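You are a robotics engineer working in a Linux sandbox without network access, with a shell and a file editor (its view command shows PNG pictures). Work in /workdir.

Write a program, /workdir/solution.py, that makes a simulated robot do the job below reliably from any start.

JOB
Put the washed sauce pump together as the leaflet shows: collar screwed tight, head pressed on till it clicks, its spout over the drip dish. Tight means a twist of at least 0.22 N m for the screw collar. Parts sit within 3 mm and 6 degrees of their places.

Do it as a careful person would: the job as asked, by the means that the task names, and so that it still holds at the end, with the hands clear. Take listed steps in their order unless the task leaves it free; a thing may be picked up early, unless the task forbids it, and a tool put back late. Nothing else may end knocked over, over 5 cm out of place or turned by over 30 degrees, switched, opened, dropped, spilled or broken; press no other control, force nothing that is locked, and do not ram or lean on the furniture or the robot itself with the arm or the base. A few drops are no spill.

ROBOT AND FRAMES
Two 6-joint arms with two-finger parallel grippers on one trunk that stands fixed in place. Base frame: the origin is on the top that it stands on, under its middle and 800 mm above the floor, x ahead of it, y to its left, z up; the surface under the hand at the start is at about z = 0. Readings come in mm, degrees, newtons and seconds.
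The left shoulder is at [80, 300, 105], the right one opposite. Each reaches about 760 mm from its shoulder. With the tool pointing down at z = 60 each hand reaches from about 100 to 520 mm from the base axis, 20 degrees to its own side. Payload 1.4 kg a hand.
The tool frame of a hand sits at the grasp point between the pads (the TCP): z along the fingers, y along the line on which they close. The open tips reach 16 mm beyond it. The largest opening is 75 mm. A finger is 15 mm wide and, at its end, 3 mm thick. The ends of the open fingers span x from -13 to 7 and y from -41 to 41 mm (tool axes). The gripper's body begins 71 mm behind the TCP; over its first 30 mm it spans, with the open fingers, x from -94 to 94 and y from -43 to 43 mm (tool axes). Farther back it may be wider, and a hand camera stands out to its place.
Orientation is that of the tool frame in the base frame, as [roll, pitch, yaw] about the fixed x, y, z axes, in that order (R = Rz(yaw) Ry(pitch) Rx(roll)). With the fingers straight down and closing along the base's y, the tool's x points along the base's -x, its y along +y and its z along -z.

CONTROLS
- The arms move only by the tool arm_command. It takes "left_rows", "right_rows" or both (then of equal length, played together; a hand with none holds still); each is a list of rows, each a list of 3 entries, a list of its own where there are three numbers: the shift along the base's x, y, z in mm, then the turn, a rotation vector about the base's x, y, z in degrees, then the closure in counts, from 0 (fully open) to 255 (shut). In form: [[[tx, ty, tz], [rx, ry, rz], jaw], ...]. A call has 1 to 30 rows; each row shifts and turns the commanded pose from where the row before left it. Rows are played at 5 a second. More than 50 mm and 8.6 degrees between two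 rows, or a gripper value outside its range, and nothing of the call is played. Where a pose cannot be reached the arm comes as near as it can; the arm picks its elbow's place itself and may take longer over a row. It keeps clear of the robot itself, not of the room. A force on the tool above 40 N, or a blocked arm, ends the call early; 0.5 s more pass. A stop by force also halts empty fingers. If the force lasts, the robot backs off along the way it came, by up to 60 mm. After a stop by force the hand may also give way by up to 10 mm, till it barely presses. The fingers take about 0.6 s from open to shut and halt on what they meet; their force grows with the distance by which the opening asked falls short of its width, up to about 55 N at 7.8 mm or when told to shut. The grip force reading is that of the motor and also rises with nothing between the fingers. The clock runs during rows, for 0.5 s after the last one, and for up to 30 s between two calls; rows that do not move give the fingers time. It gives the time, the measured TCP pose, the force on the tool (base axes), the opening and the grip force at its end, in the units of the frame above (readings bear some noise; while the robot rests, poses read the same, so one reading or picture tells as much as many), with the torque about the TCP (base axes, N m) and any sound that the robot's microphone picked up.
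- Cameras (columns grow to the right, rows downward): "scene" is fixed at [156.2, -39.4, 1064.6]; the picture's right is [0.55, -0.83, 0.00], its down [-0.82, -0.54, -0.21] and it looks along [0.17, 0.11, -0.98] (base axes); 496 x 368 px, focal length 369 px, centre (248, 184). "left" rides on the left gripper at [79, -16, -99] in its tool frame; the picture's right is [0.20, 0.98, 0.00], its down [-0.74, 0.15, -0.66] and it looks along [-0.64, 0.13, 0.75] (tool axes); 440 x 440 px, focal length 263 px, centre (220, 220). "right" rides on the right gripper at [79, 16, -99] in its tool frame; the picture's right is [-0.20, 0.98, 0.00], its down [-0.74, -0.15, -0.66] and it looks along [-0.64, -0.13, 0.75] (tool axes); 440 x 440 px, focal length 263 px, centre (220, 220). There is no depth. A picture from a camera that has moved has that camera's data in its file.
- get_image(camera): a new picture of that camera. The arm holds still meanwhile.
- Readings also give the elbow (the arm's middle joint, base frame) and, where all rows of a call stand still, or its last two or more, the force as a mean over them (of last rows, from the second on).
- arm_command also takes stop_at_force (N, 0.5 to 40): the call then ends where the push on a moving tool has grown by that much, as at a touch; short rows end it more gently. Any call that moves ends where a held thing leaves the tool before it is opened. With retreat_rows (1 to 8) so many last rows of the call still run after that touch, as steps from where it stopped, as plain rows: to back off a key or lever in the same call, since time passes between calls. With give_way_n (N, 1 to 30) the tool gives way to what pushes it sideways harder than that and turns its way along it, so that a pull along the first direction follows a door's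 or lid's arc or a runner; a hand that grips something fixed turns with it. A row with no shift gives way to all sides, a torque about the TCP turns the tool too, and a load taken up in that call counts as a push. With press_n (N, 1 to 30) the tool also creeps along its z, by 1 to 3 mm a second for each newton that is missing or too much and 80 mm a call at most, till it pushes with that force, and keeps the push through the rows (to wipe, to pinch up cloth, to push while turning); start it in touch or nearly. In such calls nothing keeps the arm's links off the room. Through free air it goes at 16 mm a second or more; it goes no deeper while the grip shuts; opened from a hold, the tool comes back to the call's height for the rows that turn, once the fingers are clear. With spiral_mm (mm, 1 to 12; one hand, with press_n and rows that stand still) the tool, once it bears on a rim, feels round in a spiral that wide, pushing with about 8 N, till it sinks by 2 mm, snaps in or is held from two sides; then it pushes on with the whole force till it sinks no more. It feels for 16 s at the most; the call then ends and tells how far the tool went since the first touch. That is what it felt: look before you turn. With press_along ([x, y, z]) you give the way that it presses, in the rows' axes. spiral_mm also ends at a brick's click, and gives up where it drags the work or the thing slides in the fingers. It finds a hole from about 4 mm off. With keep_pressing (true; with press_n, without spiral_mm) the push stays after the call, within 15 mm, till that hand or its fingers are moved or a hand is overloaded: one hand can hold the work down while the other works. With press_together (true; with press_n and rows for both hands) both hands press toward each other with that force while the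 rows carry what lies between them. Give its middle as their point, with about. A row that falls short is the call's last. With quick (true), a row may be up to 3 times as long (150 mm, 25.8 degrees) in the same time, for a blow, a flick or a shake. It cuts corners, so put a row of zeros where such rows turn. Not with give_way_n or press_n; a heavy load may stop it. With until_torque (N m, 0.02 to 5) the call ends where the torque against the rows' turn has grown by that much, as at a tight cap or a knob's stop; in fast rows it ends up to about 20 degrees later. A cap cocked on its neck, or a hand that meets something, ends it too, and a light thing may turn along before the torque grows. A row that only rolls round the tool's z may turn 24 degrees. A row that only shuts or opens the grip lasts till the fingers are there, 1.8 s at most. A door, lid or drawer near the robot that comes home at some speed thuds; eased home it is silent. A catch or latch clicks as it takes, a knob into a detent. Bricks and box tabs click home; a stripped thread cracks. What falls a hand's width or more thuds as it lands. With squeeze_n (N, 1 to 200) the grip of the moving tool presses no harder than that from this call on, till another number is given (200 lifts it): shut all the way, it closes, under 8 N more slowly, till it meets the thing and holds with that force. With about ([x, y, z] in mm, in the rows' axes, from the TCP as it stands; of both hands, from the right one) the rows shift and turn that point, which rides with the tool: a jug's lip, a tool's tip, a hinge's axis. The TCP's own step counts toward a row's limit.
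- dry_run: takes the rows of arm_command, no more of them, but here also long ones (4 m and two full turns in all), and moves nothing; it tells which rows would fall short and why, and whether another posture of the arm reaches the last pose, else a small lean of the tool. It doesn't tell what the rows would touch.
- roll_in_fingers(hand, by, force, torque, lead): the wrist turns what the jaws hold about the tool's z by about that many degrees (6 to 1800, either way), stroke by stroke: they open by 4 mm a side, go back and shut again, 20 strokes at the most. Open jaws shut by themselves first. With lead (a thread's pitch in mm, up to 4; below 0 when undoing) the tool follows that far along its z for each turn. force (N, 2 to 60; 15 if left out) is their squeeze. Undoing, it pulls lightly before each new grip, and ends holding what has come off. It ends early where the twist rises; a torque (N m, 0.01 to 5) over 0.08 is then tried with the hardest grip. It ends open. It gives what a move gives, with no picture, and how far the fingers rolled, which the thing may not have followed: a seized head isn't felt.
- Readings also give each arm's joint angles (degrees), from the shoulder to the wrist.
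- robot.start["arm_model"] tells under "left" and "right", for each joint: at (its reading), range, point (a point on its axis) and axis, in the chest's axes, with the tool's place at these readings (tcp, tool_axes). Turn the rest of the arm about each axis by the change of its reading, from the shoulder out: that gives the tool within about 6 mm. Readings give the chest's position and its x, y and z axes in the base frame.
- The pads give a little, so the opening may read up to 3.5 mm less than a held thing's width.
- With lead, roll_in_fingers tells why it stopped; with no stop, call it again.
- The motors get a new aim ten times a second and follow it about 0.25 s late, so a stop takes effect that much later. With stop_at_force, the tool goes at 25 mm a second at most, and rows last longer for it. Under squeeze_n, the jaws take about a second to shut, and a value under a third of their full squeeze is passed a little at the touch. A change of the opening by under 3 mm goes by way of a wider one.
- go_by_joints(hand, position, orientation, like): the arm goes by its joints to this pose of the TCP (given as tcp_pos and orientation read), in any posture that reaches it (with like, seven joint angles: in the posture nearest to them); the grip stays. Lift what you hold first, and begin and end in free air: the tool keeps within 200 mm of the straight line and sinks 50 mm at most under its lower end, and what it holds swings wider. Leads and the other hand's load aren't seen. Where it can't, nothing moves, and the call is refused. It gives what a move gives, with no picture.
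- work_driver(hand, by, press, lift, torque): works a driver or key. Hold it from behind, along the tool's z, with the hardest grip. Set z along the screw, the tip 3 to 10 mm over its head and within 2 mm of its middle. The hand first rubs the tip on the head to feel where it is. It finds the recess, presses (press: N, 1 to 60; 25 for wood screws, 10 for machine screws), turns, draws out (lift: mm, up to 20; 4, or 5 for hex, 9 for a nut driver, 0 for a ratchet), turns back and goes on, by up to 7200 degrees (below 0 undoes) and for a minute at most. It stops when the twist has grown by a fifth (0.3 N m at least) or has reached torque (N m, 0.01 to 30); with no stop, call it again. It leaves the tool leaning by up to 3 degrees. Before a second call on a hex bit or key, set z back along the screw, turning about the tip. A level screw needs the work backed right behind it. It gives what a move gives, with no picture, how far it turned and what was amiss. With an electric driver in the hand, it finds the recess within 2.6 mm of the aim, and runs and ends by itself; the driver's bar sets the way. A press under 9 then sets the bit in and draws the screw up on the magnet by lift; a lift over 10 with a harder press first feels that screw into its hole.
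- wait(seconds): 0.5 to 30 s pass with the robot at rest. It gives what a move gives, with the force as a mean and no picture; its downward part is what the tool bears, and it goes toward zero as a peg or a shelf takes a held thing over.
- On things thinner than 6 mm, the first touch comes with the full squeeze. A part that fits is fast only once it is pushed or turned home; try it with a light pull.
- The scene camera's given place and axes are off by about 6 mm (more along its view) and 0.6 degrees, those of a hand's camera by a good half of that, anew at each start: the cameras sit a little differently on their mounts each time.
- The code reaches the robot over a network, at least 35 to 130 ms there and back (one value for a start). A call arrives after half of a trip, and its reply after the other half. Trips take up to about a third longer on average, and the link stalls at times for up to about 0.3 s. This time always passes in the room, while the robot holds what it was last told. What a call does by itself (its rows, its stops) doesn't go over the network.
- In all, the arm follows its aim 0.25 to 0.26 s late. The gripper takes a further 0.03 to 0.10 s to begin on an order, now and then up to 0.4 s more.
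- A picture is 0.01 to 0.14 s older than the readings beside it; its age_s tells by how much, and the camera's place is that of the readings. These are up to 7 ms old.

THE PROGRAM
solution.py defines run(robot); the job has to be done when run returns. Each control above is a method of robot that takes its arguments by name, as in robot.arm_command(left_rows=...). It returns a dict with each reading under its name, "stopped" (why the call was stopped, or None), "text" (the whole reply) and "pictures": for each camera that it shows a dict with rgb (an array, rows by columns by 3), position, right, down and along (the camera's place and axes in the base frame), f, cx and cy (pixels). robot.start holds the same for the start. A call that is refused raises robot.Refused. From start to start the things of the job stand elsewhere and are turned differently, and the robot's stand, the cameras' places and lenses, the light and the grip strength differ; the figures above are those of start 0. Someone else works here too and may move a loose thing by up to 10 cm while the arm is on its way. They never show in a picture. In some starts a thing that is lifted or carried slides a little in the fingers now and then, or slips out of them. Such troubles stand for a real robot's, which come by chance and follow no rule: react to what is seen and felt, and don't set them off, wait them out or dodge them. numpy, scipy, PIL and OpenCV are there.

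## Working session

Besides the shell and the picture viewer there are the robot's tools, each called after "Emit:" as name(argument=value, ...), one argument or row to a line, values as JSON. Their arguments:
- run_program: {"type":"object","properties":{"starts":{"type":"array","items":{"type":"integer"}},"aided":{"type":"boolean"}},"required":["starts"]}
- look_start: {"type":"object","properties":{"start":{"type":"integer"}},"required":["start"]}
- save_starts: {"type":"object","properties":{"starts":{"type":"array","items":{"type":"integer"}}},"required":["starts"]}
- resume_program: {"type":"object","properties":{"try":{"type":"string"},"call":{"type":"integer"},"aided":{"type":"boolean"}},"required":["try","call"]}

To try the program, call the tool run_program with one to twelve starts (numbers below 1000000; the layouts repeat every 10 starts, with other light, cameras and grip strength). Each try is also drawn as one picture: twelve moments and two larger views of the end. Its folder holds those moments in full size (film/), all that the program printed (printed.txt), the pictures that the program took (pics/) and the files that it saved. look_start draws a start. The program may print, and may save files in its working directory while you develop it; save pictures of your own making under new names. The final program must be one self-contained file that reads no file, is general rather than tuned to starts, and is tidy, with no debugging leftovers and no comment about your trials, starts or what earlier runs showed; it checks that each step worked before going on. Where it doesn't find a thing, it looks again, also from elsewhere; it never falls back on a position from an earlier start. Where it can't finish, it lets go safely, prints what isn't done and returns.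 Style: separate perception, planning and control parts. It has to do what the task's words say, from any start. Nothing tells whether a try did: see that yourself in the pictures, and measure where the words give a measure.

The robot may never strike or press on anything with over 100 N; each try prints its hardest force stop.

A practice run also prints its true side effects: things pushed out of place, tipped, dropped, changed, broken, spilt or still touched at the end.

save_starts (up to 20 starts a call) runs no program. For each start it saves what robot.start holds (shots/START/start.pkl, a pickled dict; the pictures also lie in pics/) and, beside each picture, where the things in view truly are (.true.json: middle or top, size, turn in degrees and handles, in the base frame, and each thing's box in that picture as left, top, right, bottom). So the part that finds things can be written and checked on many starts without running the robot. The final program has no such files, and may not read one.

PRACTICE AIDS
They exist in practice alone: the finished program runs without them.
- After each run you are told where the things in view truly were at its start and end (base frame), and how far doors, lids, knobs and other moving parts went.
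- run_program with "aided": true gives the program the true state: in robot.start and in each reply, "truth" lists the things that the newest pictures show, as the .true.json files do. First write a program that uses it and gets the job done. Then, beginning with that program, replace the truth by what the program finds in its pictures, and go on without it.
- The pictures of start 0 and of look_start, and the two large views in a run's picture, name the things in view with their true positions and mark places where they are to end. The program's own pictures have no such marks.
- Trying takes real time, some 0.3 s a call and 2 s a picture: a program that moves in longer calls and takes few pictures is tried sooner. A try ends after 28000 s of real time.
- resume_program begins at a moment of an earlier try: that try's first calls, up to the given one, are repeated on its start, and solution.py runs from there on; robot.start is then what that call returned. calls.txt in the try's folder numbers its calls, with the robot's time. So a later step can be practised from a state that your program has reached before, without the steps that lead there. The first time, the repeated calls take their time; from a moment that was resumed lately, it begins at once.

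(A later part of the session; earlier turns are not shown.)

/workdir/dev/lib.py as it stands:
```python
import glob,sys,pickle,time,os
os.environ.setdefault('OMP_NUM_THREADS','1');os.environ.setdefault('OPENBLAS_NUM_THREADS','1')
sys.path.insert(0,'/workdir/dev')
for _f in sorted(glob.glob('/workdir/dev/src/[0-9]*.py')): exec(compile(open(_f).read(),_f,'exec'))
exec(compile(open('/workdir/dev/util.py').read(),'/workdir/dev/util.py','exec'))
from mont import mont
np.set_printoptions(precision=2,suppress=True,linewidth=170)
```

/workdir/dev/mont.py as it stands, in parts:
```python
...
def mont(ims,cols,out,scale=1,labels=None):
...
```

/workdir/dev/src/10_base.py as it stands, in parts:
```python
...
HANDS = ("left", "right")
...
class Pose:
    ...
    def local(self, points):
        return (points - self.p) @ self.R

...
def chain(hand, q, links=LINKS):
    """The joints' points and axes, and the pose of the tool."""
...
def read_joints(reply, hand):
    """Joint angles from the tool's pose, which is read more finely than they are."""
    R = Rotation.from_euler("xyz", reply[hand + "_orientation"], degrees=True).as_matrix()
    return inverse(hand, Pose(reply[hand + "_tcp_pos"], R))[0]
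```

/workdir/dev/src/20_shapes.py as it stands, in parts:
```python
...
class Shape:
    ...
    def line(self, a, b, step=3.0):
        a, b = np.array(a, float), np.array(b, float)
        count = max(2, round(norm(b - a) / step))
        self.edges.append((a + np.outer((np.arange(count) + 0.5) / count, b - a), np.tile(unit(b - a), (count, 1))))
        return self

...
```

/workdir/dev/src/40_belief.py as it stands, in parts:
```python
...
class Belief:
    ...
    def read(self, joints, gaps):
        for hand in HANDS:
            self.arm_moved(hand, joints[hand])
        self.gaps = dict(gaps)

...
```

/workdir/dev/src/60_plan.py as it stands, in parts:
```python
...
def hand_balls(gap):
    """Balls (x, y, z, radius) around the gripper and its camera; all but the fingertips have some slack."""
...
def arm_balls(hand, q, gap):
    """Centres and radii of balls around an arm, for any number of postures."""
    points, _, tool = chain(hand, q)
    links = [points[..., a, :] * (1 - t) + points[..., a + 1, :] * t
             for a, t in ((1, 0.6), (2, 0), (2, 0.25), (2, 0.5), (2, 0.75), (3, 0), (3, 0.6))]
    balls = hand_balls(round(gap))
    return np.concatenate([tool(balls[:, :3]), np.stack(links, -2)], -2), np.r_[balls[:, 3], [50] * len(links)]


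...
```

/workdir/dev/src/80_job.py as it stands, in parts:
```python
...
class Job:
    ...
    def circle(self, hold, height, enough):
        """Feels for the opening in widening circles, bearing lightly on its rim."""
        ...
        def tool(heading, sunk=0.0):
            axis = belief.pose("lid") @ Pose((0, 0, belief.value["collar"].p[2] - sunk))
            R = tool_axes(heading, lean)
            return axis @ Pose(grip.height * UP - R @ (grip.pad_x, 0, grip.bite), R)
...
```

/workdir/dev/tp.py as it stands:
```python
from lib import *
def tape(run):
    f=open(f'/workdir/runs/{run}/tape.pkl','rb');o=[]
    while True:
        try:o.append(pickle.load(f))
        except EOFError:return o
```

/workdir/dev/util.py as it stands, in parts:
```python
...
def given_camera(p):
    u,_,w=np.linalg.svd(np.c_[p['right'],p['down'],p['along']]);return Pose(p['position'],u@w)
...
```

View /workdir/dev/v/a.png

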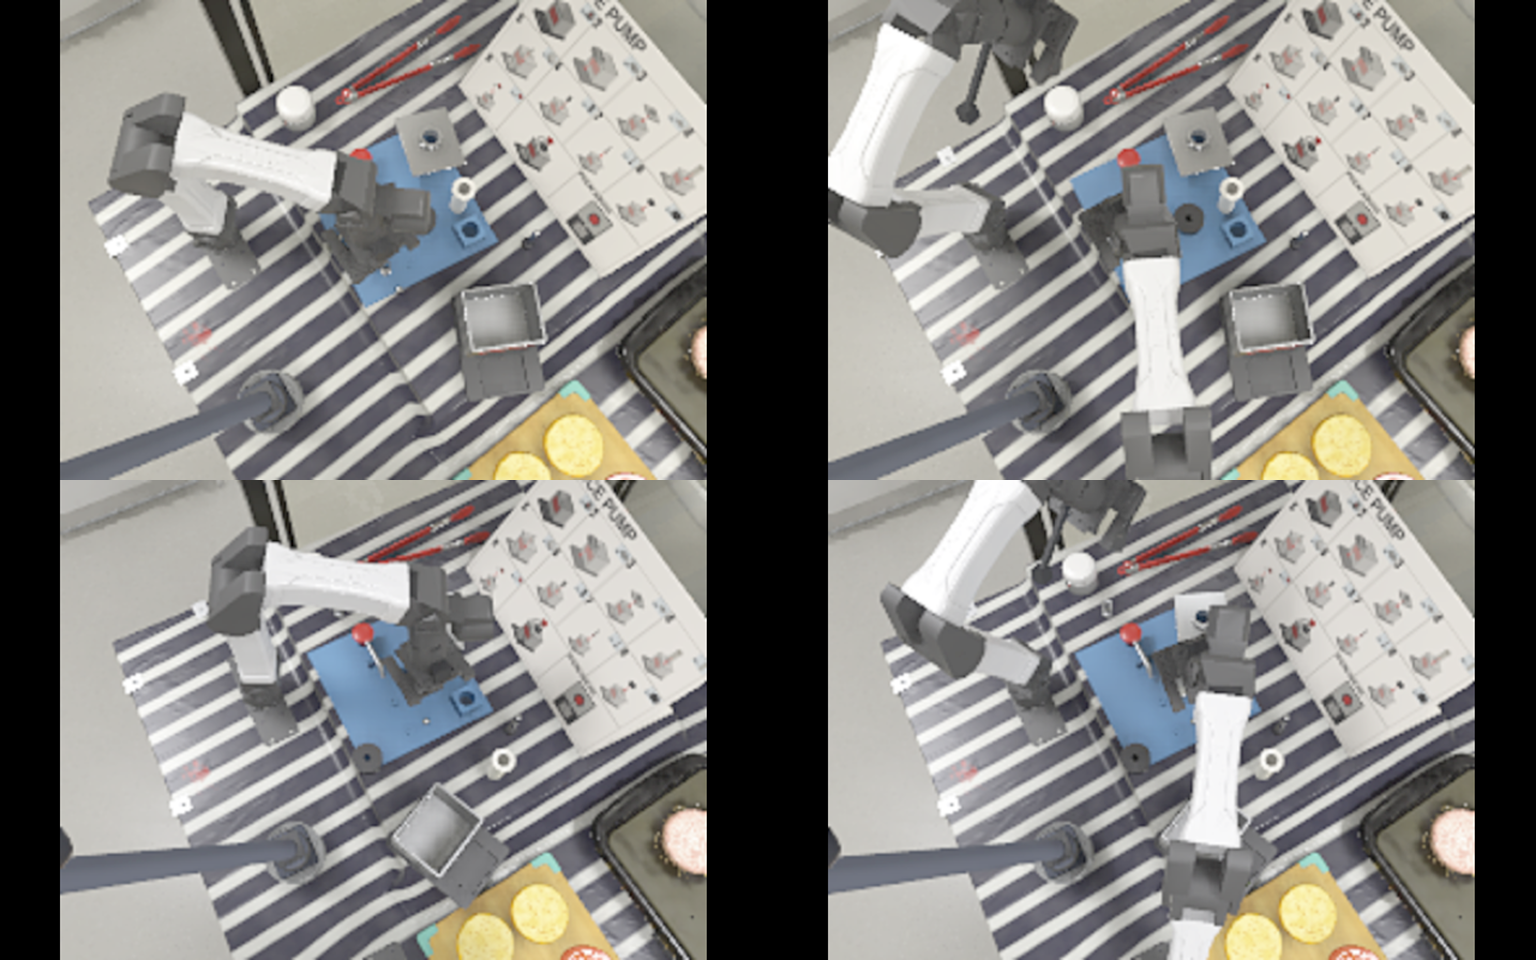

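```bash
cd /workdir/dev; cat > t.py <<'E'
from tp import *
ims=[]
for s,k in ((3,3),(1,3),(9,0),(4,3)):
    T=tape(f'007_start{s}');p=T[0][2]['pictures']['scene'];C=given_camera(p)
    f=sorted(glob.glob(f'/workdir/runs/007_start{s}/film/*'))[k]
    im=cv2.imread(f);w=round(496*400/368);x0=(640-w)//2;im=cv2.resize(im[:,x0:x0+w],(992,736),interpolation=cv2.INTER_CUBIC);im=(255*(im/255)**.6).astype(np.uint8)
    t=[x for r in T for x in r[2].get('truth',[]) if x['name']=='kitchen timer'][0]['centre'] if s!=1 else (240,450)
    def px(P):l=C.local(np.array(P,float));return tuple(int(v) for v in 2*(l[:2]/l[2]*p['f']+(248,184)))
    for dx,dy in((-40,100),(-10,100),(-40,70),(300,100)):
        cv2.line(im,px((t[0]+dx,t[1]+dy,48)),px((t[0]+dx,t[1]+dy,400)),(0,255,0) if dy==100 else (0,0,255),1)
    cv2.line(im,px((t[0]-40,t[1]+100,48)),px((t[0]+400,t[1]+100,48)),(0,255,255),1)
    ims.append(im[:330,100:750])
mont(ims,2,'v/a.png')
E
python3 t.py
```

```text
(no output)
```

View /workdir/dev/v/a.png

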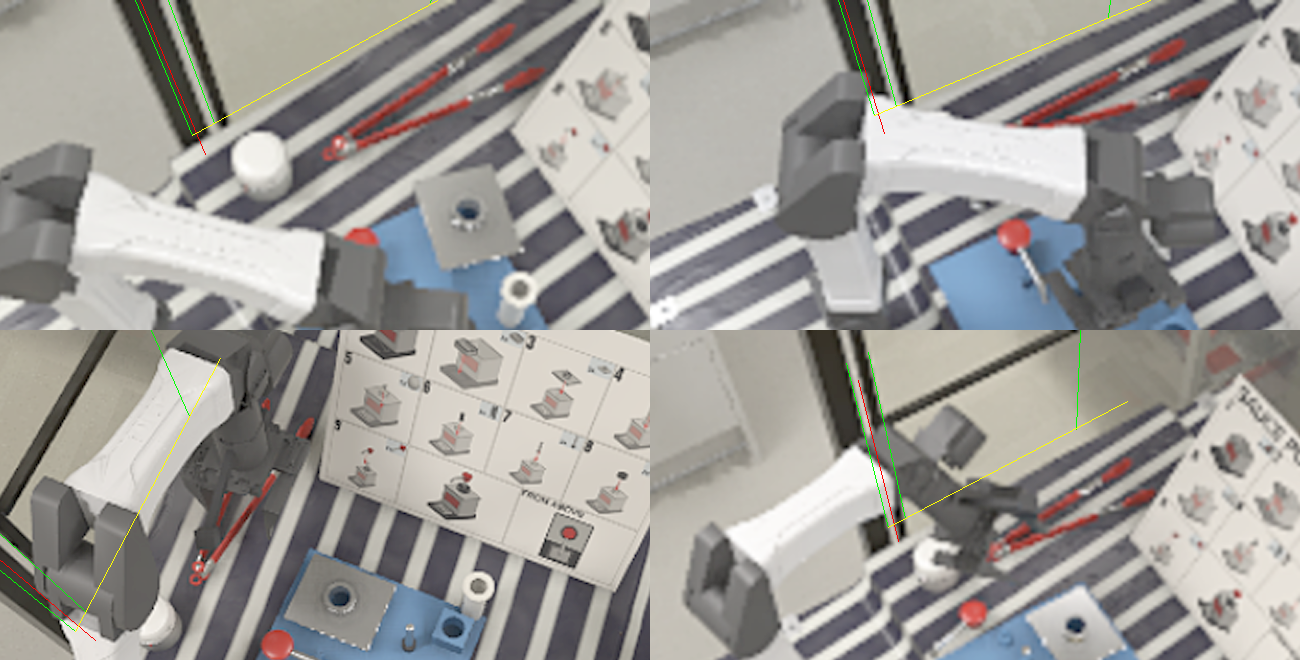

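```bash
cd /workdir/dev; python3 - <<'E'
s=open('src/60_plan.py').read()
s=s.replace('''    points, _, tool = chain(hand, q)
    links = [points[..., a, :] * (1 - t) + points[..., a + 1, :] * t
             for a, t in ((1, 0.6), (2, 0), (2, 0.25), (2, 0.5), (2, 0.75), (3, 0), (3, 0.6))]
    balls = hand_balls(round(gap))
    return np.concatenate([tool(balls[:, :3]), np.stack(links, -2)], -2), np.r_[balls[:, 3], [50] * len(links)]
''','''    points, axes, tool = chain(hand, q)
    links = [points[..., a, :] * (1 - t) + points[..., a + 1, :] * t
             for a, t in ((1, 0.6), (2, 0), (2, 0.25), (2, 0.5), (2, 0.75), (3, 0), (3, 0.6))]
    links.append(points[..., 4, :] + 65 * axes[..., 4, :])
    balls = hand_balls(round(gap))
    return np.concatenate([tool(balls[:, :3]), np.stack(links, -2)], -2), np.r_[balls[:, 3], [50] * len(links)]
''')
open('src/60_plan.py','w').write(s)
E
cat > t.py <<'E'
from tp import *
ims=[]
for s,n,c in ((3,0,'scene'),(9,3,'scene'),(5,0,'scene'),(1,3,'scene')):
    T=tape(f'007_start{s}');p=T[n][2]['pictures'][c];C=given_camera(p);r=T[max(n-1,0)][2]
    im=cv2.imread(f'/workdir/runs/007_start{s}/raw/{n:03d}_{c}.png');im=cv2.resize(im,None,fx=1.5,fy=1.5,interpolation=cv2.INTER_CUBIC);im=(255*(im/255)**.6).astype(np.uint8)
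    for h in HANDS:
        P,R=arm_balls(h,read_joints(r,h),75);l=C.local(P)
        for a,b in zip(l,R):
            if b>12:cv2.circle(im,tuple(int(v) for v in 1.5*(a[:2]/a[2]*p['f']+(248,184))),int(1.5*b/a[2]*p['f']),(0,255,0),1)
    ims.append(im)
mont(ims,2,'v/a.png')
E
python3 t.py
```

```text
(no output)
```

View /workdir/dev/v/a.png

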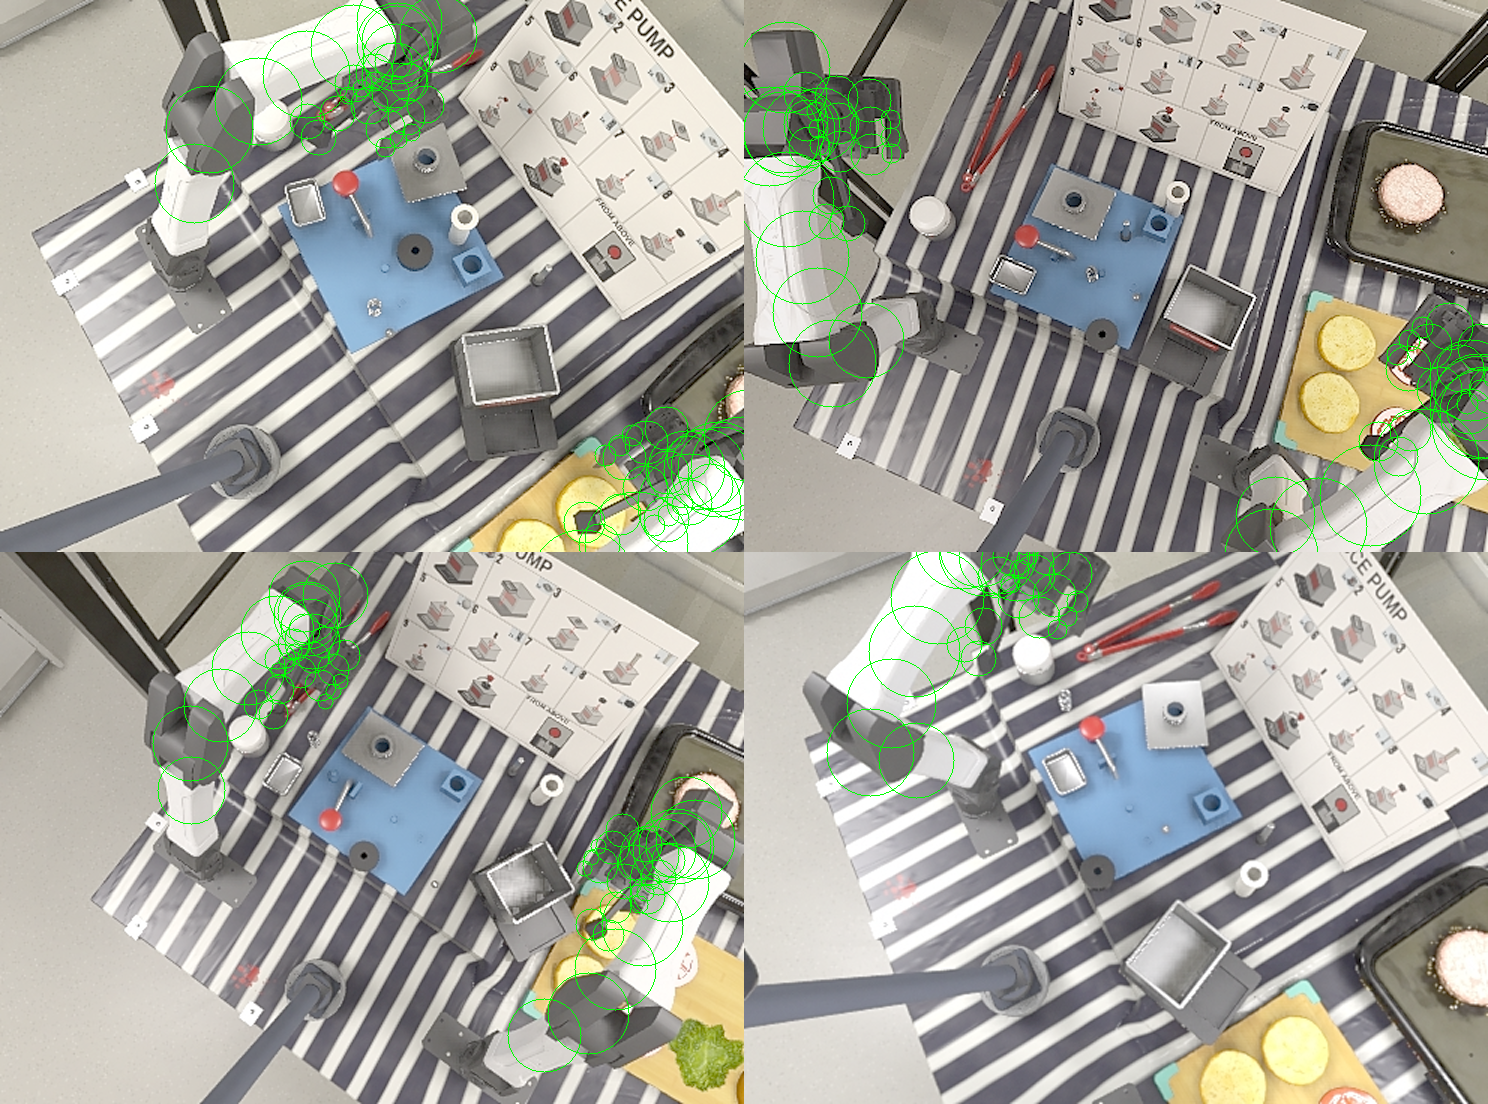

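```bash
cd /workdir/runs; grep -v truth 007_start4/trace.txt | cut -c1-190 | tail -22; echo; grep -v truth 007_start3/trace.txt | cut -c1-180 | sed -n '30,135p'
```

```text
 29   57   look l boar:0.75/132 stan:0.64/44 lid:0.81/64 dish:0.62/47 pist:0.78/79~(0.0 -2.6 0.1 0.0) coll:0.77/102~(1.4 0.1 -0.2 0.0) spri:NO ball:NO
 29   57   look l boar:0.84/25 lid:NO pist:NO
 29   57   look l lid:0.57/96 barr:NO pist:0.64/98
 29   57   look l boar:0.75/118 stan:0.94/90 lid:NO barr:0.56/62~(-1.6 1.4 -0.1 0.1) spri:NO
 29   57   look l boar:0.77/100 stan:NO lid:NO dish:0.66/102 coll:0.68/96 spri:NO ball:NO
 29   57   look l boar:0.90/63 lid:0.55/189 head:0.70/71
 29   57   look r boar:0.85/157 stan:NO lid:0.61/84 dish:NO pist:NO coll:0.70/77 spri:NO
 29   57   look r boar:0.90/50 lid:NO head:NO dish:NO coll:NO spri:NO ball:NO
 29   57   look r boar:0.89/71 lid:0.74/74 barr:0.94/104~(0.1 -1.0 -0.4 0.2) pist:0.60/103~(-2.0 1.6 1.0 0.2)
 29   57   look r boar:1.00/97 stan:0.56/108 barr:0.91/67 pist:NO
 29   57 fit dish
 29   57  plan_transfer dish 0
 29   57  -> plan_transfer [left m14.4 w69 b10 lean-30,None] 0.3s
 29   57  pick dish left m14.4 w69 b10 lean-30
 30   64   . r 25 at (261.8 -396.6 252.9) lag (-0.3 -1.1 0.9) (-0.2 0.4 0.1) F (0.3 1.5 0.6) T (-0.02 0.03 -0.02) gap 75.0 0.2   
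 31   67   . l 11 at (237.4 193.4 128.8) lag (1.6 0.2 0.7) (0.1 0.2 0.2) F (-0.4 0.1 0.1) T (0.01 0.02 -0.04) gap 75.3 0.1   
 32   67   look l boar:0.58/67 lid:NO head:NO coll:0.95/55 spri:NO ball:NO dish:NO
 33   70   . l 14 at (252.0 190.8 100.6) lag (0.7 0.1 1.7) (0.0 -0.0 0.0) F (-0.2 0.3 0.5) T (-0.01 0.00 -0.01) gap 75.3 0.1   
 34   70   look l boar:NO lid:0.60/142 head:NO coll:NO spri:NO ball:NO dish:NO
 34   70   !! Lost the dish is not where it was
 34   70  !! Lost the dish is not where it was
 34   70 END cpu 3.651446444

 28   59   . r 37 at (435.7 43.1 202.7) lag (-0.9 0.0 2.6) (0.2 -0.3 0.3) F (6.0 5.0 5.3) T (-0.10 0.00 0.02) gap 75.0 0.1   
 29   59   look r boar:0.90/117 stan:0.81/52
 29   59  find_parts .
 29   59   look l boar:0.95/73 lid:0.86/110~(-1.8 0.2 0.9 5.2) head:0.66/71~(0.7 -0.3 0.7 1.5) barr:0.74/117 dish:0.87/127~(1.2 -0.7 -0.0 0.1) pist:0.58/74 coll:0.99/78
 29   59   look l boar:0.83/18 lid:0.93/197
 29   59   look l lid:0.94/181 pist:NO
 29   59   look l boar:0.88/89 lid:0.97/193 head:0.77/61~(-0.8 0.3 0.6 0.2) barr:0.96/46 dish:0.82/28 coll:0.89/101 spri:0.97/33
 29   59   look l boar:0.89/130 stan:0.84/142 lid:0.75/154 head:0.75/71 barr:0.79/108 dish:0.98/128 pist:0.58/71 coll:0.95/100 spri:0.70/63 ball:0.64/22
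 29   59   look l boar:0.92/131 lid:0.90/197 head:0.68/71 barr:0.91/109 dish:0.99/116 coll:0.93/61
 29   59   look l boar:0.98/131 lid:1.00/20 head:NO barr:0.98/61 pist:0.84/104 coll:0.99/83 spri:0.66/38 ball:NO
 29   59   look r stan:0.77/263 head:NO pist:NO coll:NO
 29   59   look r boar:0.77/141 stan:0.85/316 lid:NO barr:0.76/62 dish:NO coll:0.78/78 spri:NO ball:NO
 29   59   look r boar:0.84/161 stan:0.77/194 lid:0.68/170 head:0.60/63 barr:0.92/119 dish:NO coll:0.97/102 spri:0.57/54 ball:NO
 29   59   look r boar:0.92/50 stan:0.90/209 lid:0.78/77 barr:0.95/92 pist:0.79/95
 29   59   look r boar:0.95/110 stan:0.83/52 barr:0.96/72 pist:0.62/100 coll:0.83/70
 29   59 fit dish
 29   59  plan_transfer dish 0
 29   59  -> plan_transfer [left m16.8 w69 b7 lean-10,(264.4 145.1 54.0)(0.0 0.0)0] 2.1s
 29   59  pick dish left m16.8 w69 b7 lean-10
 30   67   . r 20 at (268.4 -399.0 259.9) lag (2.0 0.6 0.2) (-0.1 0.1 0.1) F (1.6 -1.5 3.3) T (0.01 0.04 0.02) gap 75.0 0.1   
 31   70   . l 9 at (257.0 272.0 134.3) lag (0.3 -0.2 0.4) (-0.4 -0.0 0.1) F (0.2 0.7 -0.6) T (-0.02 0.01 -0.01) gap 75.0 0.1   
 32   70   look l boar:0.95/55 lid:0.85/62 head:0.69/59 coll:0.97/40 dish:0.93/128
 33   73   . l 14 at (263.1 270.5 101.2) lag (1.2 -0.3 0.0) (-0.0 -0.1 -0.0) F (0.7 0.2 0.5) T (0.01 0.01 -0.01) gap 75.0 0.1   
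 34   73   look l boar:0.98/42 head:0.60/57 coll:0.92/25 dish:0.73/128
 35   76   . l 10 at (265.2 268.5 79.9) lag (-0.3 -1.2 0.4) (-0.0 0.1 -0.1) F (-0.2 -0.6 -0.5) T (0.01 0.00 -0.03) gap 75.0 0.1   
 36   78   . l 5 at (265.3 268.8 80.0) lag (-0.2 -0.9 0.5) (-0.0 0.1 0.0) F (0.0 0.0 -0.5) T (-0.01 0.06 0.00) gap 68.0 57.0   
 37   80   . l 11 at (264.1 270.6 122.3) lag (-1.4 0.8 -2.2) (0.1 0.7 0.0) F (-0.4 0.3 -1.8) T (-0.02 -0.02 0.02) gap 68.0 57.1   
 38   80   look l boar:0.94/47 lid:0.80/44 head:0.85/46 coll:0.94/50 dish:0.62/108
 38   80  -> pick dish 
 38   80  set_down dish (264.4 145.1 54.0)(0.0 0.0)0
 38   80   bring dish None (264.4 145.1 54.0)(0.0 0.0)0 6 0 1
 39   84    . l 15 at (263.6 149.9 104.7) lag (-0.9 0.7 -0.2) (0.6 -0.0 0.3) F (-0.7 0.8 -0.2) T (-0.03 0.01 0.03) gap 68.0 57.1   
 39   84   -> bring None dish@(-0.9 1.1 24.8)(0.6 0.0)0 
 39   84   align dish@(-0.9 1.1 24.8)(0.6 0.0)0 10.00 .
 40   87    . l 12 at (262.8 149.6 87.6) lag (-1.7 0.5 -2.3) (0.4 0.2 -0.1) F (1.2 -0.6 0.1) T (0.00 0.00 -0.02) gap 68.0 57.3   
 41   87    look l boar:0.90/39 head:NO coll:1.00/74 spri:NO dish:0.68/108~(-0.6 -0.1 -0.9 0.7)
 42   90    . l 11 at (264.5 149.9 89.1) lag (-0.1 0.3 0.3) (-0.0 0.3 0.1) F (-1.5 0.9 -1.6) T (0.04 0.01 -0.01) gap 68.0 56.7   
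 42   90   -> align None dish@(-0.4 0.1 10.3)(-0.0 0.3)0 
 42   90   sink dish@(-0.4 0.1 10.3)(-0.0 0.3)0 -2 1
 43   93    . l 10 at (266.2 149.0 80.4) lag (1.5 -0.8 3.5) (-0.4 -0.5 0.1) F (0.1 -0.8 3.3) T (0.02 0.10 0.00) gap 68.0 57.5   
 44   95    . l 6 at (265.7 148.9 80.6) lag (2.5 -1.7 5.1) (-0.5 -0.9 0.3) F (2.1 -1.3 3.5) T (0.09 0.15 -0.01) gap 68.0 57.2   
 45   96    . l 6 at (265.8 149.4 80.9) lag (3.6 -2.1 6.7) (-0.7 -1.2 0.3) F (0.9 -0.5 4.8) T (0.06 0.14 0.03) gap 68.0 57.3   
 45   96   -> sink False dish@(1.6 -0.8 2.1)(-0.7 -1.1)0 
 45   96   release dish@(1.6 -0.8 2.1)(-0.7 -1.1)0 None
 46   99    . l 6 at (265.5 149.6 81.1) lag (3.3 -1.9 6.9) (-0.7 -1.2 0.4) F (0.1 -0.5 -0.1) T (0.01 -0.01 0.02) gap 74.0 0.0   
 47  102    . l 10 at (265.9 155.3 116.7) lag (1.2 -0.7 1.3) (-0.1 -0.3 -0.0) F (-0.7 -0.5 -1.1) T (-0.01 -0.02 0.02) gap 74.0 0.0   
 47  102   -> release None dish 
 48  102   look l boar:0.94/67 head:NO barr:0.83/52 dish:0.89/128~(-1.4 0.2 -1.6 1.5) pist:NO coll:0.97/77 spri:0.65/63
 48  102  -> set_down None dish 
 48  102  plan_transfer dish 0
 48  102  -> plan_transfer [right m14.4 w69 b10 lean-30,None] 0.3s
 48  102  pick dish right m14.4 w69 b10 lean-30
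 49  106   . l 17 at (269.5 401.7 261.8) lag (2.4 -0.6 -0.2) (0.4 0.0 -0.0) F (-0.8 0.0 -2.0) T (0.05 -0.04 -0.03) gap 74.0 0.0   
 50  113   . r 28 at (265.9 108.6 129.6) lag (1.1 -0.5 1.5) (0.1 -0.0 -0.2) F (-0.9 -0.9 -0.1) T (0.08 -0.04 0.02) gap 75.0 0.1   
 51  113   look r boar:0.65/49 lid:NO head:NO coll:0.97/103 spri:0.70/63 dish:0.98/128
 52  116   . r 14 at (264.0 126.6 101.2) lag (-0.1 0.3 1.3) (0.1 -0.0 -0.1) F (0.8 0.4 0.7) T (-0.02 0.03 0.00) gap 75.0 0.1   
 53  116   look r boar:0.73/49 lid:NO head:NO coll:0.97/73 spri:0.67/63 dish:0.91/128
 54  119   . r 10 at (265.1 136.1 81.0) lag (0.8 -1.1 0.1) (0.0 0.1 -0.1) F (-3.4 -4.9 -1.8) T (0.01 -0.04 0.00) gap 75.0 0.1   
 55  121   . r 5 at (264.3 136.2 81.1) lag (0.0 -1.0 0.2) (0.0 -0.0 -0.1) F (0.3 -0.3 0.5) T (-0.05 0.06 -0.01) gap 67.9 57.1   
 56  123   . r 11 at (262.2 135.6 121.3) lag (-1.9 -1.6 -4.9) (-0.9 0.1 0.1) F (-1.4 -1.2 -2.5) T (0.00 -0.04 0.01) gap 67.9 57.5   
 57  123   look r boar:0.76/21 lid:0.53/139 head:NO coll:0.94/68 spri:NO dish:0.60/108
 57  123  -> pick dish 
 57  123  insert dish
 57  123   bring dish stand (0.0 -52.4 8.0)(0.0 0.0)0 6.50 0 2
 58  131    . r 29 at (327.8 -174.7 108.0) lag (-0.6 -0.5 -0.3) (-0.5 0.0 0.3) F (0.2 0.3 0.6) T (0.00 -0.02 0.06) gap 67.9 57.4   
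 58  131   -> bring None dish@(-0.7 -0.4 25.6)(-0.3 -0.1)0 
 58  131   post_observer dish@(-0.7 -0.4 25.6)(-0.3 -0.1)0 6.50 0
 59  136    . l 23 at (229.2 -94.8 157.0) lag (3.1 1.5 2.6) (0.1 -0.3 0.6) F (-0.3 1.0 0.3) T (0.02 0.03 -0.04) gap 74.0 0.0   
 59  136   -> post_observer [right,left] dish@(-0.9 -0.4 25.4)(-0.3 -0.1)0 
 60  136   look r boar:0.68/50 stan:0.60/119 spri:NO ball:NO dish:0.67/107
 61  136   look l stan:0.64/185 pist:0.72/97
 61  136   enter dish@(-0.8 -1.8 25.8)(-0.3 0.0)-0 6.50 0 [right,left]
 61  136    align dish@(-0.8 -1.8 25.8)(-0.3 0.0)-0 13.50 [right,left]
 62  140     . r 12 at (326.2 -175.0 93.4) lag (-2.9 -0.6 -3.0) (-0.4 0.6 0.2) F (-0.9 0.4 -0.9) T (0.00 -0.01 -0.03) gap 67.9 57.4   
 63  140     look r boar:0.58/45 stan:0.74/98~(0.9 1.0 1.6 0.7) spri:NO ball:NO dish:0.67/108
 64  140     look l stan:0.62/150~(-0.8 -1.2 -0.7 0.7) pist:0.66/97 dish:0.85/27~(-1.8 -0.2 1.4 0.7)
 65  143     . r 11 at (330.3 -175.5 97.8) lag (2.1 0.9 0.4) (-0.0 -0.2 -0.1) F (1.0 0.4 -0.9) T (0.00 -0.05 0.00) gap 67.9 58.0   
 66  145     . r 11 at (327.2 -178.1 98.0) lag (-1.0 -1.7 0.5) (-0.1 0.1 0.1) F (-0.1 0.2 -0.6) T (0.00 -0.03 -0.02) gap 67.9 57.4   
 67  148     . r 11 at (328.1 -175.9 96.6) lag (-0.1 0.6 -0.9) (0.0 0.2 0.0) F (-1.2 0.0 -0.7) T (-0.03 0.01 0.03) gap 67.9 57.4   
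 67  148    -> align None dish@(-0.4 0.5 12.6)(-0.1 0.2)0 
 67  148    sink dish@(-0.4 0.5 12.6)(-0.1 0.2)0 -1.50 2.50
 68  151     . r 11 at (329.3 -176.2 83.7) lag (1.0 0.3 1.2) (0.1 -0.4 -0.1) F (-0.1 0.0 -0.5) T (-0.02 -0.01 -0.05) gap 67.9 57.5   
 68  151    -> sink True dish@(1.2 1.0 -0.2)(0.3 -0.4)-0 
 68  151   -> enter None dish@(1.2 1.0 -0.2)(0.3 -0.4)-0 
 68  151   sink dish@(1.2 1.0 -0.2)(0.3 -0.4)-0 -7 2 3
 69  153    . r 7 at (329.3 -175.6 83.4) lag (1.2 0.8 6.5) (0.5 -0.9 0.1) F (-0.1 -0.2 4.0) T (-0.16 -0.05 0.00) gap 67.9 57.3   
 69  153   -> sink True dish@(1.0 1.7 -0.4)(0.9 -0.6)0 
 70  153   look r boar:0.68/37 stan:0.64/96 spri:NO ball:NO dish:0.79/107~(-0.5 0.8 1.5 0.9)
 71  153   look l stan:0.64/154 pist:0.63/98 dish:0.78/36~(0.7 0.0 -1.0 0.7)
 71  153   release dish@(0.1 1.7 -1.3)(1.1 0.8)0 stand
 72  156    . r 6 at (328.7 -175.7 83.4) lag (0.8 0.8 6.7) (0.5 -0.9 0.1) F (0.2 -0.4 -0.6) T (-0.03 0.02 0.04) gap 74.0 0.1   
 73  158    . r 10 at (322.6 -191.0 114.0) lag (1.1 1.0 0.6) (0.3 -0.5 -0.1) F (-1.1 0.2 -0.4) T (0.00 0.01 -0.01) gap 74.0 0.0   
 73  158   -> release None dish 
 74  158   look r boar:NO stan:0.60/162 spri:NO ball:NO dish:0.84/128~(-0.1 0.3 -1.1 0.7)
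 75  158   look l stan:0.72/186 pist:0.65/98 dish:0.90/102~(0.3 0.1 3.1 1.7)
 75  158  -> insert None dish 
 75  158 fit lid
 75  158  plan_transfer lid 0
 75  158  -> plan_transfer [left m14.2 w39 b10 lean-36,None] 0.2s
 75  158  pick lid left m14.2 w39 b10 lean-36
 76  162   . r 13 at (268.8 -398.2 260.4) lag (2.9 1.0 0.4) (-0.7 -0.3 0.5) F (0.6 0.2 -1.5) T (-0.02 -0.02 0.02) gap 74.0 0.1   
 77  167   . l 22 at (428.4 213.5 136.8) lag (3.7 -0.8 4.9) (0.7 -0.8 -0.1) F (0.3 -0.8 0.8) T (0.00 -0.01 0.01) gap 61.2 0.1   
 78  167   look l lid:0.82/197 barr:0.86/36
 79  171   . l 14 at (441.2 221.2 103.9) lag (1.4 -0.2 0.6) (0.5 0.1 0.3) F (0.1 -0.4 0.8) T (-0.01 0.00 0.01) gap 61.2 0.0   
 80  171   look l lid:0.85/186
 81  174   . l 10 at (451.8 224.4 86.0) lag (1.6 -1.0 1.6) (0.0 -0.1 -0.2) F (1.4 0.2 1.2) T (0.05 0.05 -0.03) gap 61.2 0.0   
```

```bash
cd /workdir/runs; grep -v truth 007_start4/trace.txt | cut -c1-190 | grep look | head -16; grep truth 007_start4/trace.txt | head -10 | cut -c1-150; cd ../dev; ls ../runs/007_start4/ov/*.jpg | head -20 | xargs -n1 basename | tr '\n' ' '; python3 - <<'E'
from tp import *
fs=sorted(glob.glob('/workdir/runs/007_start4/ov/*.jpg'))
mont([fs[i] for i in (0,1,2,3,-2,-1)],3,'v/a.png',.62)
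E
```

```text
  3    8   look s boar:0.73/203 stan:0.83/289
  5   10   look l boar:0.76/58
  7   14   look l boar:0.84/58
  9   17   look l boar:0.63/152
 11   22   look l boar:0.76/41
 13   24   look l 
 15   29   look l boar:0.58/118 stan:0.92/75~(0.9 0.4 -6.2 0.4)
 17   31   look l boar:NO stan:0.82/225~(0.2 -0.5 -2.2 0.5)
 19   34   look l boar:0.78/60
 22   43   look r boar:0.87/165 stan:0.53/170~(-0.2 0.4 1.2 0.2)
 24   46   look r boar:0.75/61
 27   55   look r boar:0.77/75
 29   57   look r boar:0.99/96 stan:0.55/111
 29   57   look l boar:0.92/39 lid:0.63/196~(-1.2 0.8 -0.5 1.2) head:0.86/58~(0.0 -1.2 -1.4 2.9) ball:NO
 29   57   look l boar:0.88/49~(-1.6 -0.6 0.0 0.2) lid:0.55/192~(-1.3 -0.2 -0.1 0.0) head:0.65/20~(0.4 -0.3 -2.8 0.6) dish:0.93/81~(4.4 1.4 -0.0 0.2) spri:0.74/61~(2.2 2.4 -0.1 0.0) ball:NO
 29   57   look l boar:0.75/132 stan:0.64/44 lid:0.81/64 dish:0.62/47 pist:0.78/79~(0.0 -2.6 0.1 0.0) coll:0.77/102~(1.4 0.1 -0.2 0.0) spri:NO ball:NO
 29   57     truth stand [313.0, -106.0, 98.0] 174.0 2 belief off (-0.3 -0.6 -5.1) rel (311.9 -106.4 42.9)(0.2 0.9)174
 29   57     truth lid [453.0, 203.0, 69.0] -92.0 0 belief off (-1.7 0.8 -1.1) rel (451.3 203.8 53.4)(-0.1 0.2)-91
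 29   57     truth barrel [551.0, -20.0, 92.0] -71.0 0 belief off (-1.8 0.4 -0.4) rel (549.3 -19.6 47.6)(0.0 -0.1)-71
 29   57     truth ball [378.0, 217.0, 61.0] -59.0 0 belief off (0.0 0.0 0.0) rel (378.0 217.0 54.0)(0.0 0.0)0
 29   57     truth spring [337.0, 128.0, 74.0] 172.0 0 belief off (2.5 2.0 -0.1) rel (339.5 130.0 53.9)(-0.0 -0.0)172
 29   57     truth piston [572.0, 33.0, 86.0] 144.0 0 belief off (-2.5 -0.6 0.7) rel (569.6 32.3 49.2)(-0.1 -0.1)144
 29   57     truth dish [266.0, 186.0, 64.0] -99.0 0 belief off (4.1 1.3 0.3) rel (270.0 187.3 54.3)(0.0 0.2)-100
 29   57     truth collar [282.0, 55.0, 64.0] 126.0 0 belief off (1.7 -1.3 -0.9) rel (283.7 53.7 53.1)(-0.0 0.0)126
 29   57     truth head [312.0, 297.0, 62.0] -78.0 4 belief off (1.5 -0.4 -2.9) rel (345.7 302.8 41.3)(-1.1 2.1)-79
 29   57     truth board [383.0, 150.0, 66.0] -92.0 0 belief off (-2.0 -1.1 0.1) rel (381.0 148.9 48.1)(0.0 0.0)-91
003_scene.jpg 005_left.jpg 007_left.jpg 009_left.jpg 011_left.jpg 013_left.jpg 015_left.jpg 017_left.jpg 019_left.jpg 022_right.jpg 024_right.jpg 027_right.jpg 029_left.jpg 029_right.jpg 032_left.jpg 034_left.jpg 
```

View /workdir/dev/v/a.png

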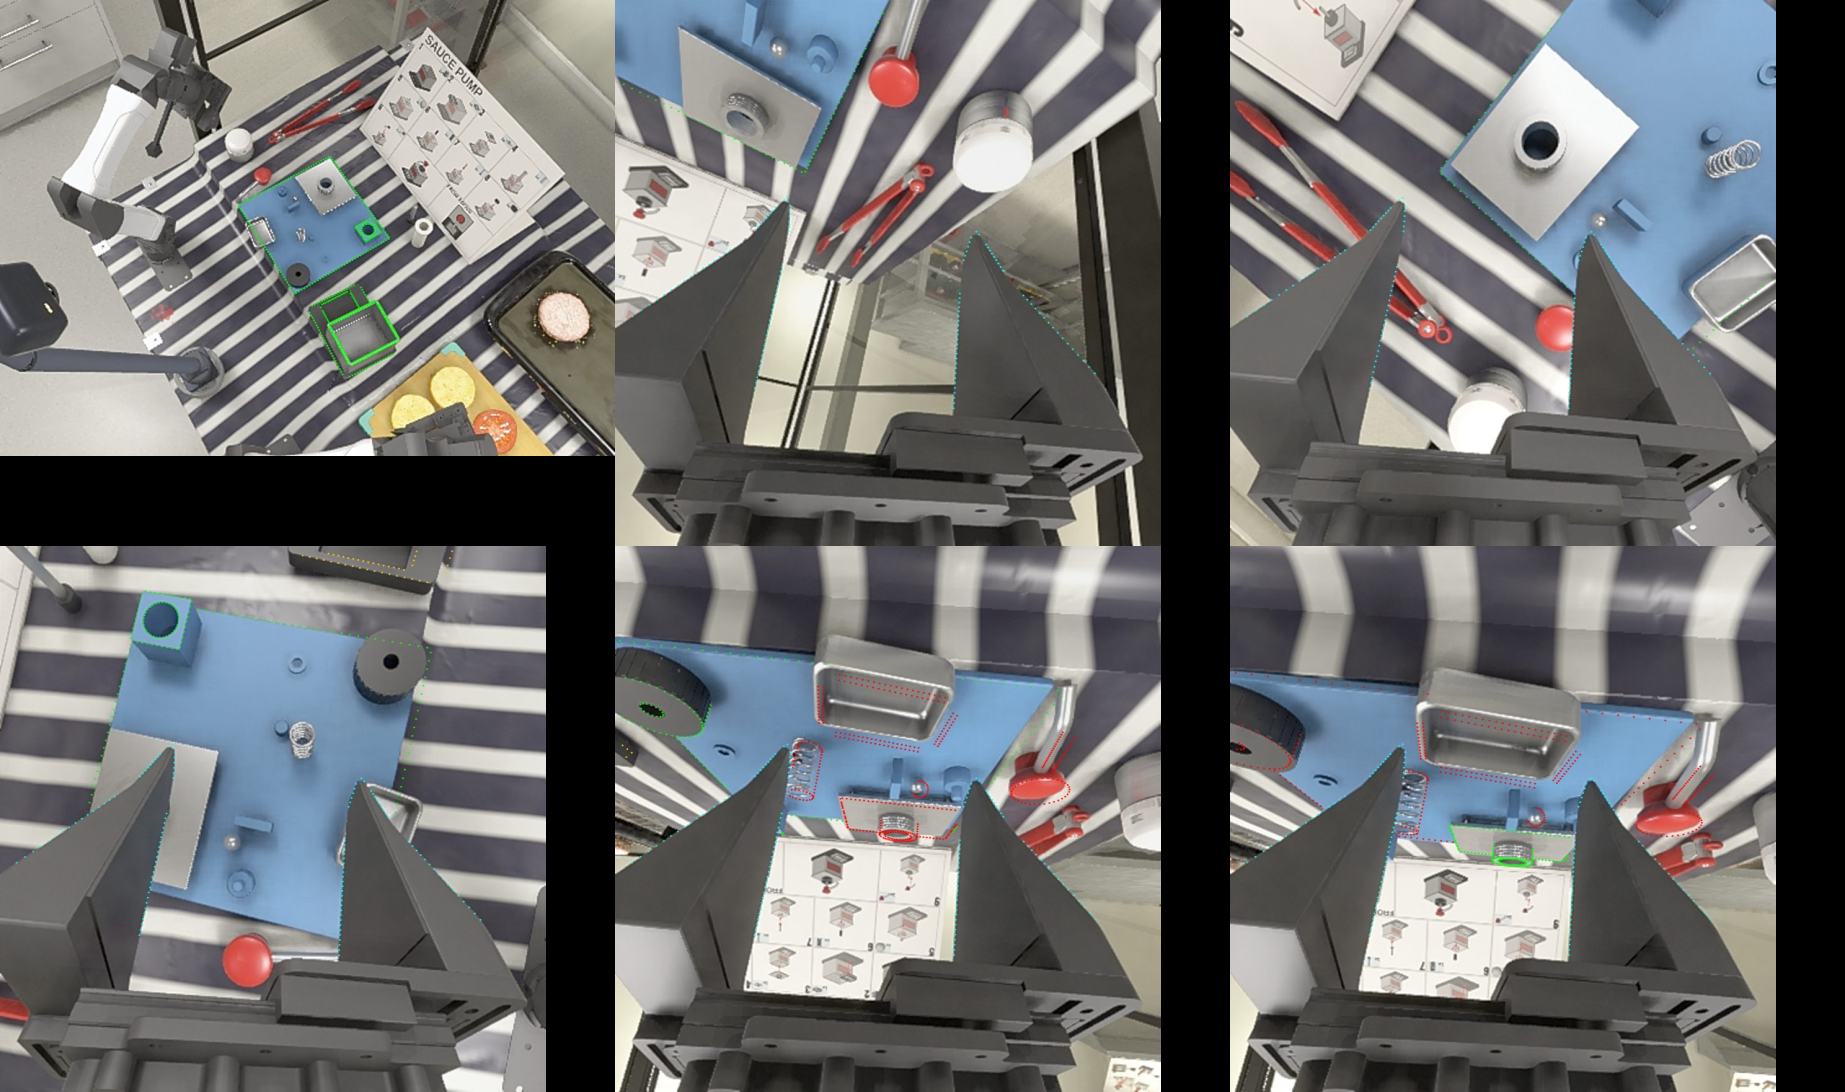

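```bash
cd /workdir/runs; awk '$1>=82 && $1<=245' 007_start3/trace.txt | grep -E "fit |pick .* m|-> (sink|circle|align|plan)|truth (lid|barr|pist|coll|ball|spri)|!!|click|thud" | cut -c1-150 | awk '!(/truth/ && seen[$4 $5 $6 $7]++)'
```

```text
 95  200    -> align None lid@(-0.2 -0.1 19.2)(-0.1 -0.2)0 
 98  207    -> sink True lid@(-1.5 -0.3 6.0)(-0.2 -0.2)0 
 99  209   -> sink True lid@(-1.6 0.8 1.6)(-0.3 -0.5)0 
105  214   truth lid [368.0, -90.0, 154.0] 154.0 0 belief off (0.5 -0.7 -0.1) rel (1.1 33.6 88.5)(-0.8 0.2)179
105  214   truth barrel [432.0, 106.0, 98.0] 75.0 0 belief off (0.9 -0.0 0.3) rel (432.8 105.9 54.3)(-0.1 0.1)75
105  214   truth ball [269.0, 38.0, 61.0] 54.0 0 belief off (0.6 0.2 0.0) rel (269.6 38.2 54.0)(-0.0 0.0)-0
105  214   truth spring [269.0, 78.0, 74.0] 25.0 0 belief off (0.2 0.4 0.4) rel (269.2 78.4 54.4)(-0.0 0.1)25
105  214   truth piston [494.0, -11.0, 86.0] -76.0 0 belief off (0.2 -0.6 0.3) rel (494.2 -11.6 48.8)(-0.0 -0.0)-76
105  214   truth collar [364.0, 118.0, 64.0] -2.0 0 belief off (0.8 -0.0 0.5) rel (364.8 117.9 54.5)(-0.2 0.1)-2
105  214 fit barrel
105  214  -> plan_transfer [right m14.3 w37 b6 lean-43,None] 0.1s
105  214  pick barrel right m14.3 w37 b6 lean-43
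123  250    -> align None barrel@(-0.4 0.1 91.8)(-0.1 0.0)-0 
124  253    -> sink True barrel@(-0.6 0.3 76.2)(0.2 0.0)0 
125  258   -> sink True barrel@(0.5 -0.1 14.3)(-0.2 0.0)0 
131  263   truth barrel [369.0, -90.0, 127.0] 110.0 0 belief off (-0.5 -0.6 0.9) rel (-0.4 0.2 -56.1)(0.7 0.0)-40
131  263 fit ball
131  263  -> plan_transfer [right m13.4 w14 b12 lean-24,None] 0.2s
131  263  pick ball right m13.4 w14 b12 lean-24
148  295   -> align None ball@(0.1 0.2 90.1)(0.1 -0.1)0 
149  298   -> sink True ball@(1.4 -0.6 82.0)(0.1 -0.0)0 
155  303   truth barrel [369.0, -91.0, 127.0] 110.0 0 belief off (-0.5 0.4 0.8) rel (-0.2 0.1 -56.1)(0.5 -0.2)-40
155  303   truth ball [369.0, -91.0, 94.0] 21.0 3
155  303 fit spring
155  303  -> plan_transfer [right m15.4 w18 b6 lean-30,None] 0.2s
155  303  pick spring right m15.4 w18 b6 lean-30
172  334    -> align None spring@(-0.1 -0.4 79.6)(-0.0 -0.3)0 
175  341    -> sink False spring@(-0.7 -1.4 69.4)(-1.8 -0.3)-0 
181  346    -> align None spring@(-0.7 -0.1 76.3)(-0.1 0.2)0 
182  350    -> sink True spring@(-0.2 0.3 62.5)(0.2 0.3)-0 
183  352   -> sink True spring@(0.4 1.1 53.9)(0.2 0.1)-0 
189  357   truth spring [370.0, -90.0, 123.0] 57.0 0
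189  357 fit piston
189  357  -> plan_transfer [left m14.7 w10 b4 lean-43,None] 0.1s
189  357  pick piston left m14.7 w10 b4 lean-43
208  391    -> align None piston@(0.3 0.6 44.6)(0.0 -0.0)0 
209  394    -> sink True piston@(1.0 -0.9 33.0)(0.2 0.1)0 
212  400   -> sink False piston@(-1.6 0.3 10.8)(-0.1 1.2)0 
218  406   truth piston [369.0, -92.0, 181.0] -101.0 0 belief off (0.0 0.5 0.6) rel (-0.3 0.1 60.1)(-0.1 -0.7)150
218  406 fit collar
218  406  -> plan_transfer [right m13.5 w52 b9 lean-30,None] 0.2s
218  406  pick collar right m13.5 w52 b9 lean-30
237  445    -> align None collar@(0.2 -0.7 47.7)(-0.1 -0.2)0 
238  448    -> sink True collar@(0.6 0.1 32.3)(0.1 0.1)-0 
241  456   -> sink True collar@(-0.3 -0.7 0.4)(-1.8 1.2)0 
```

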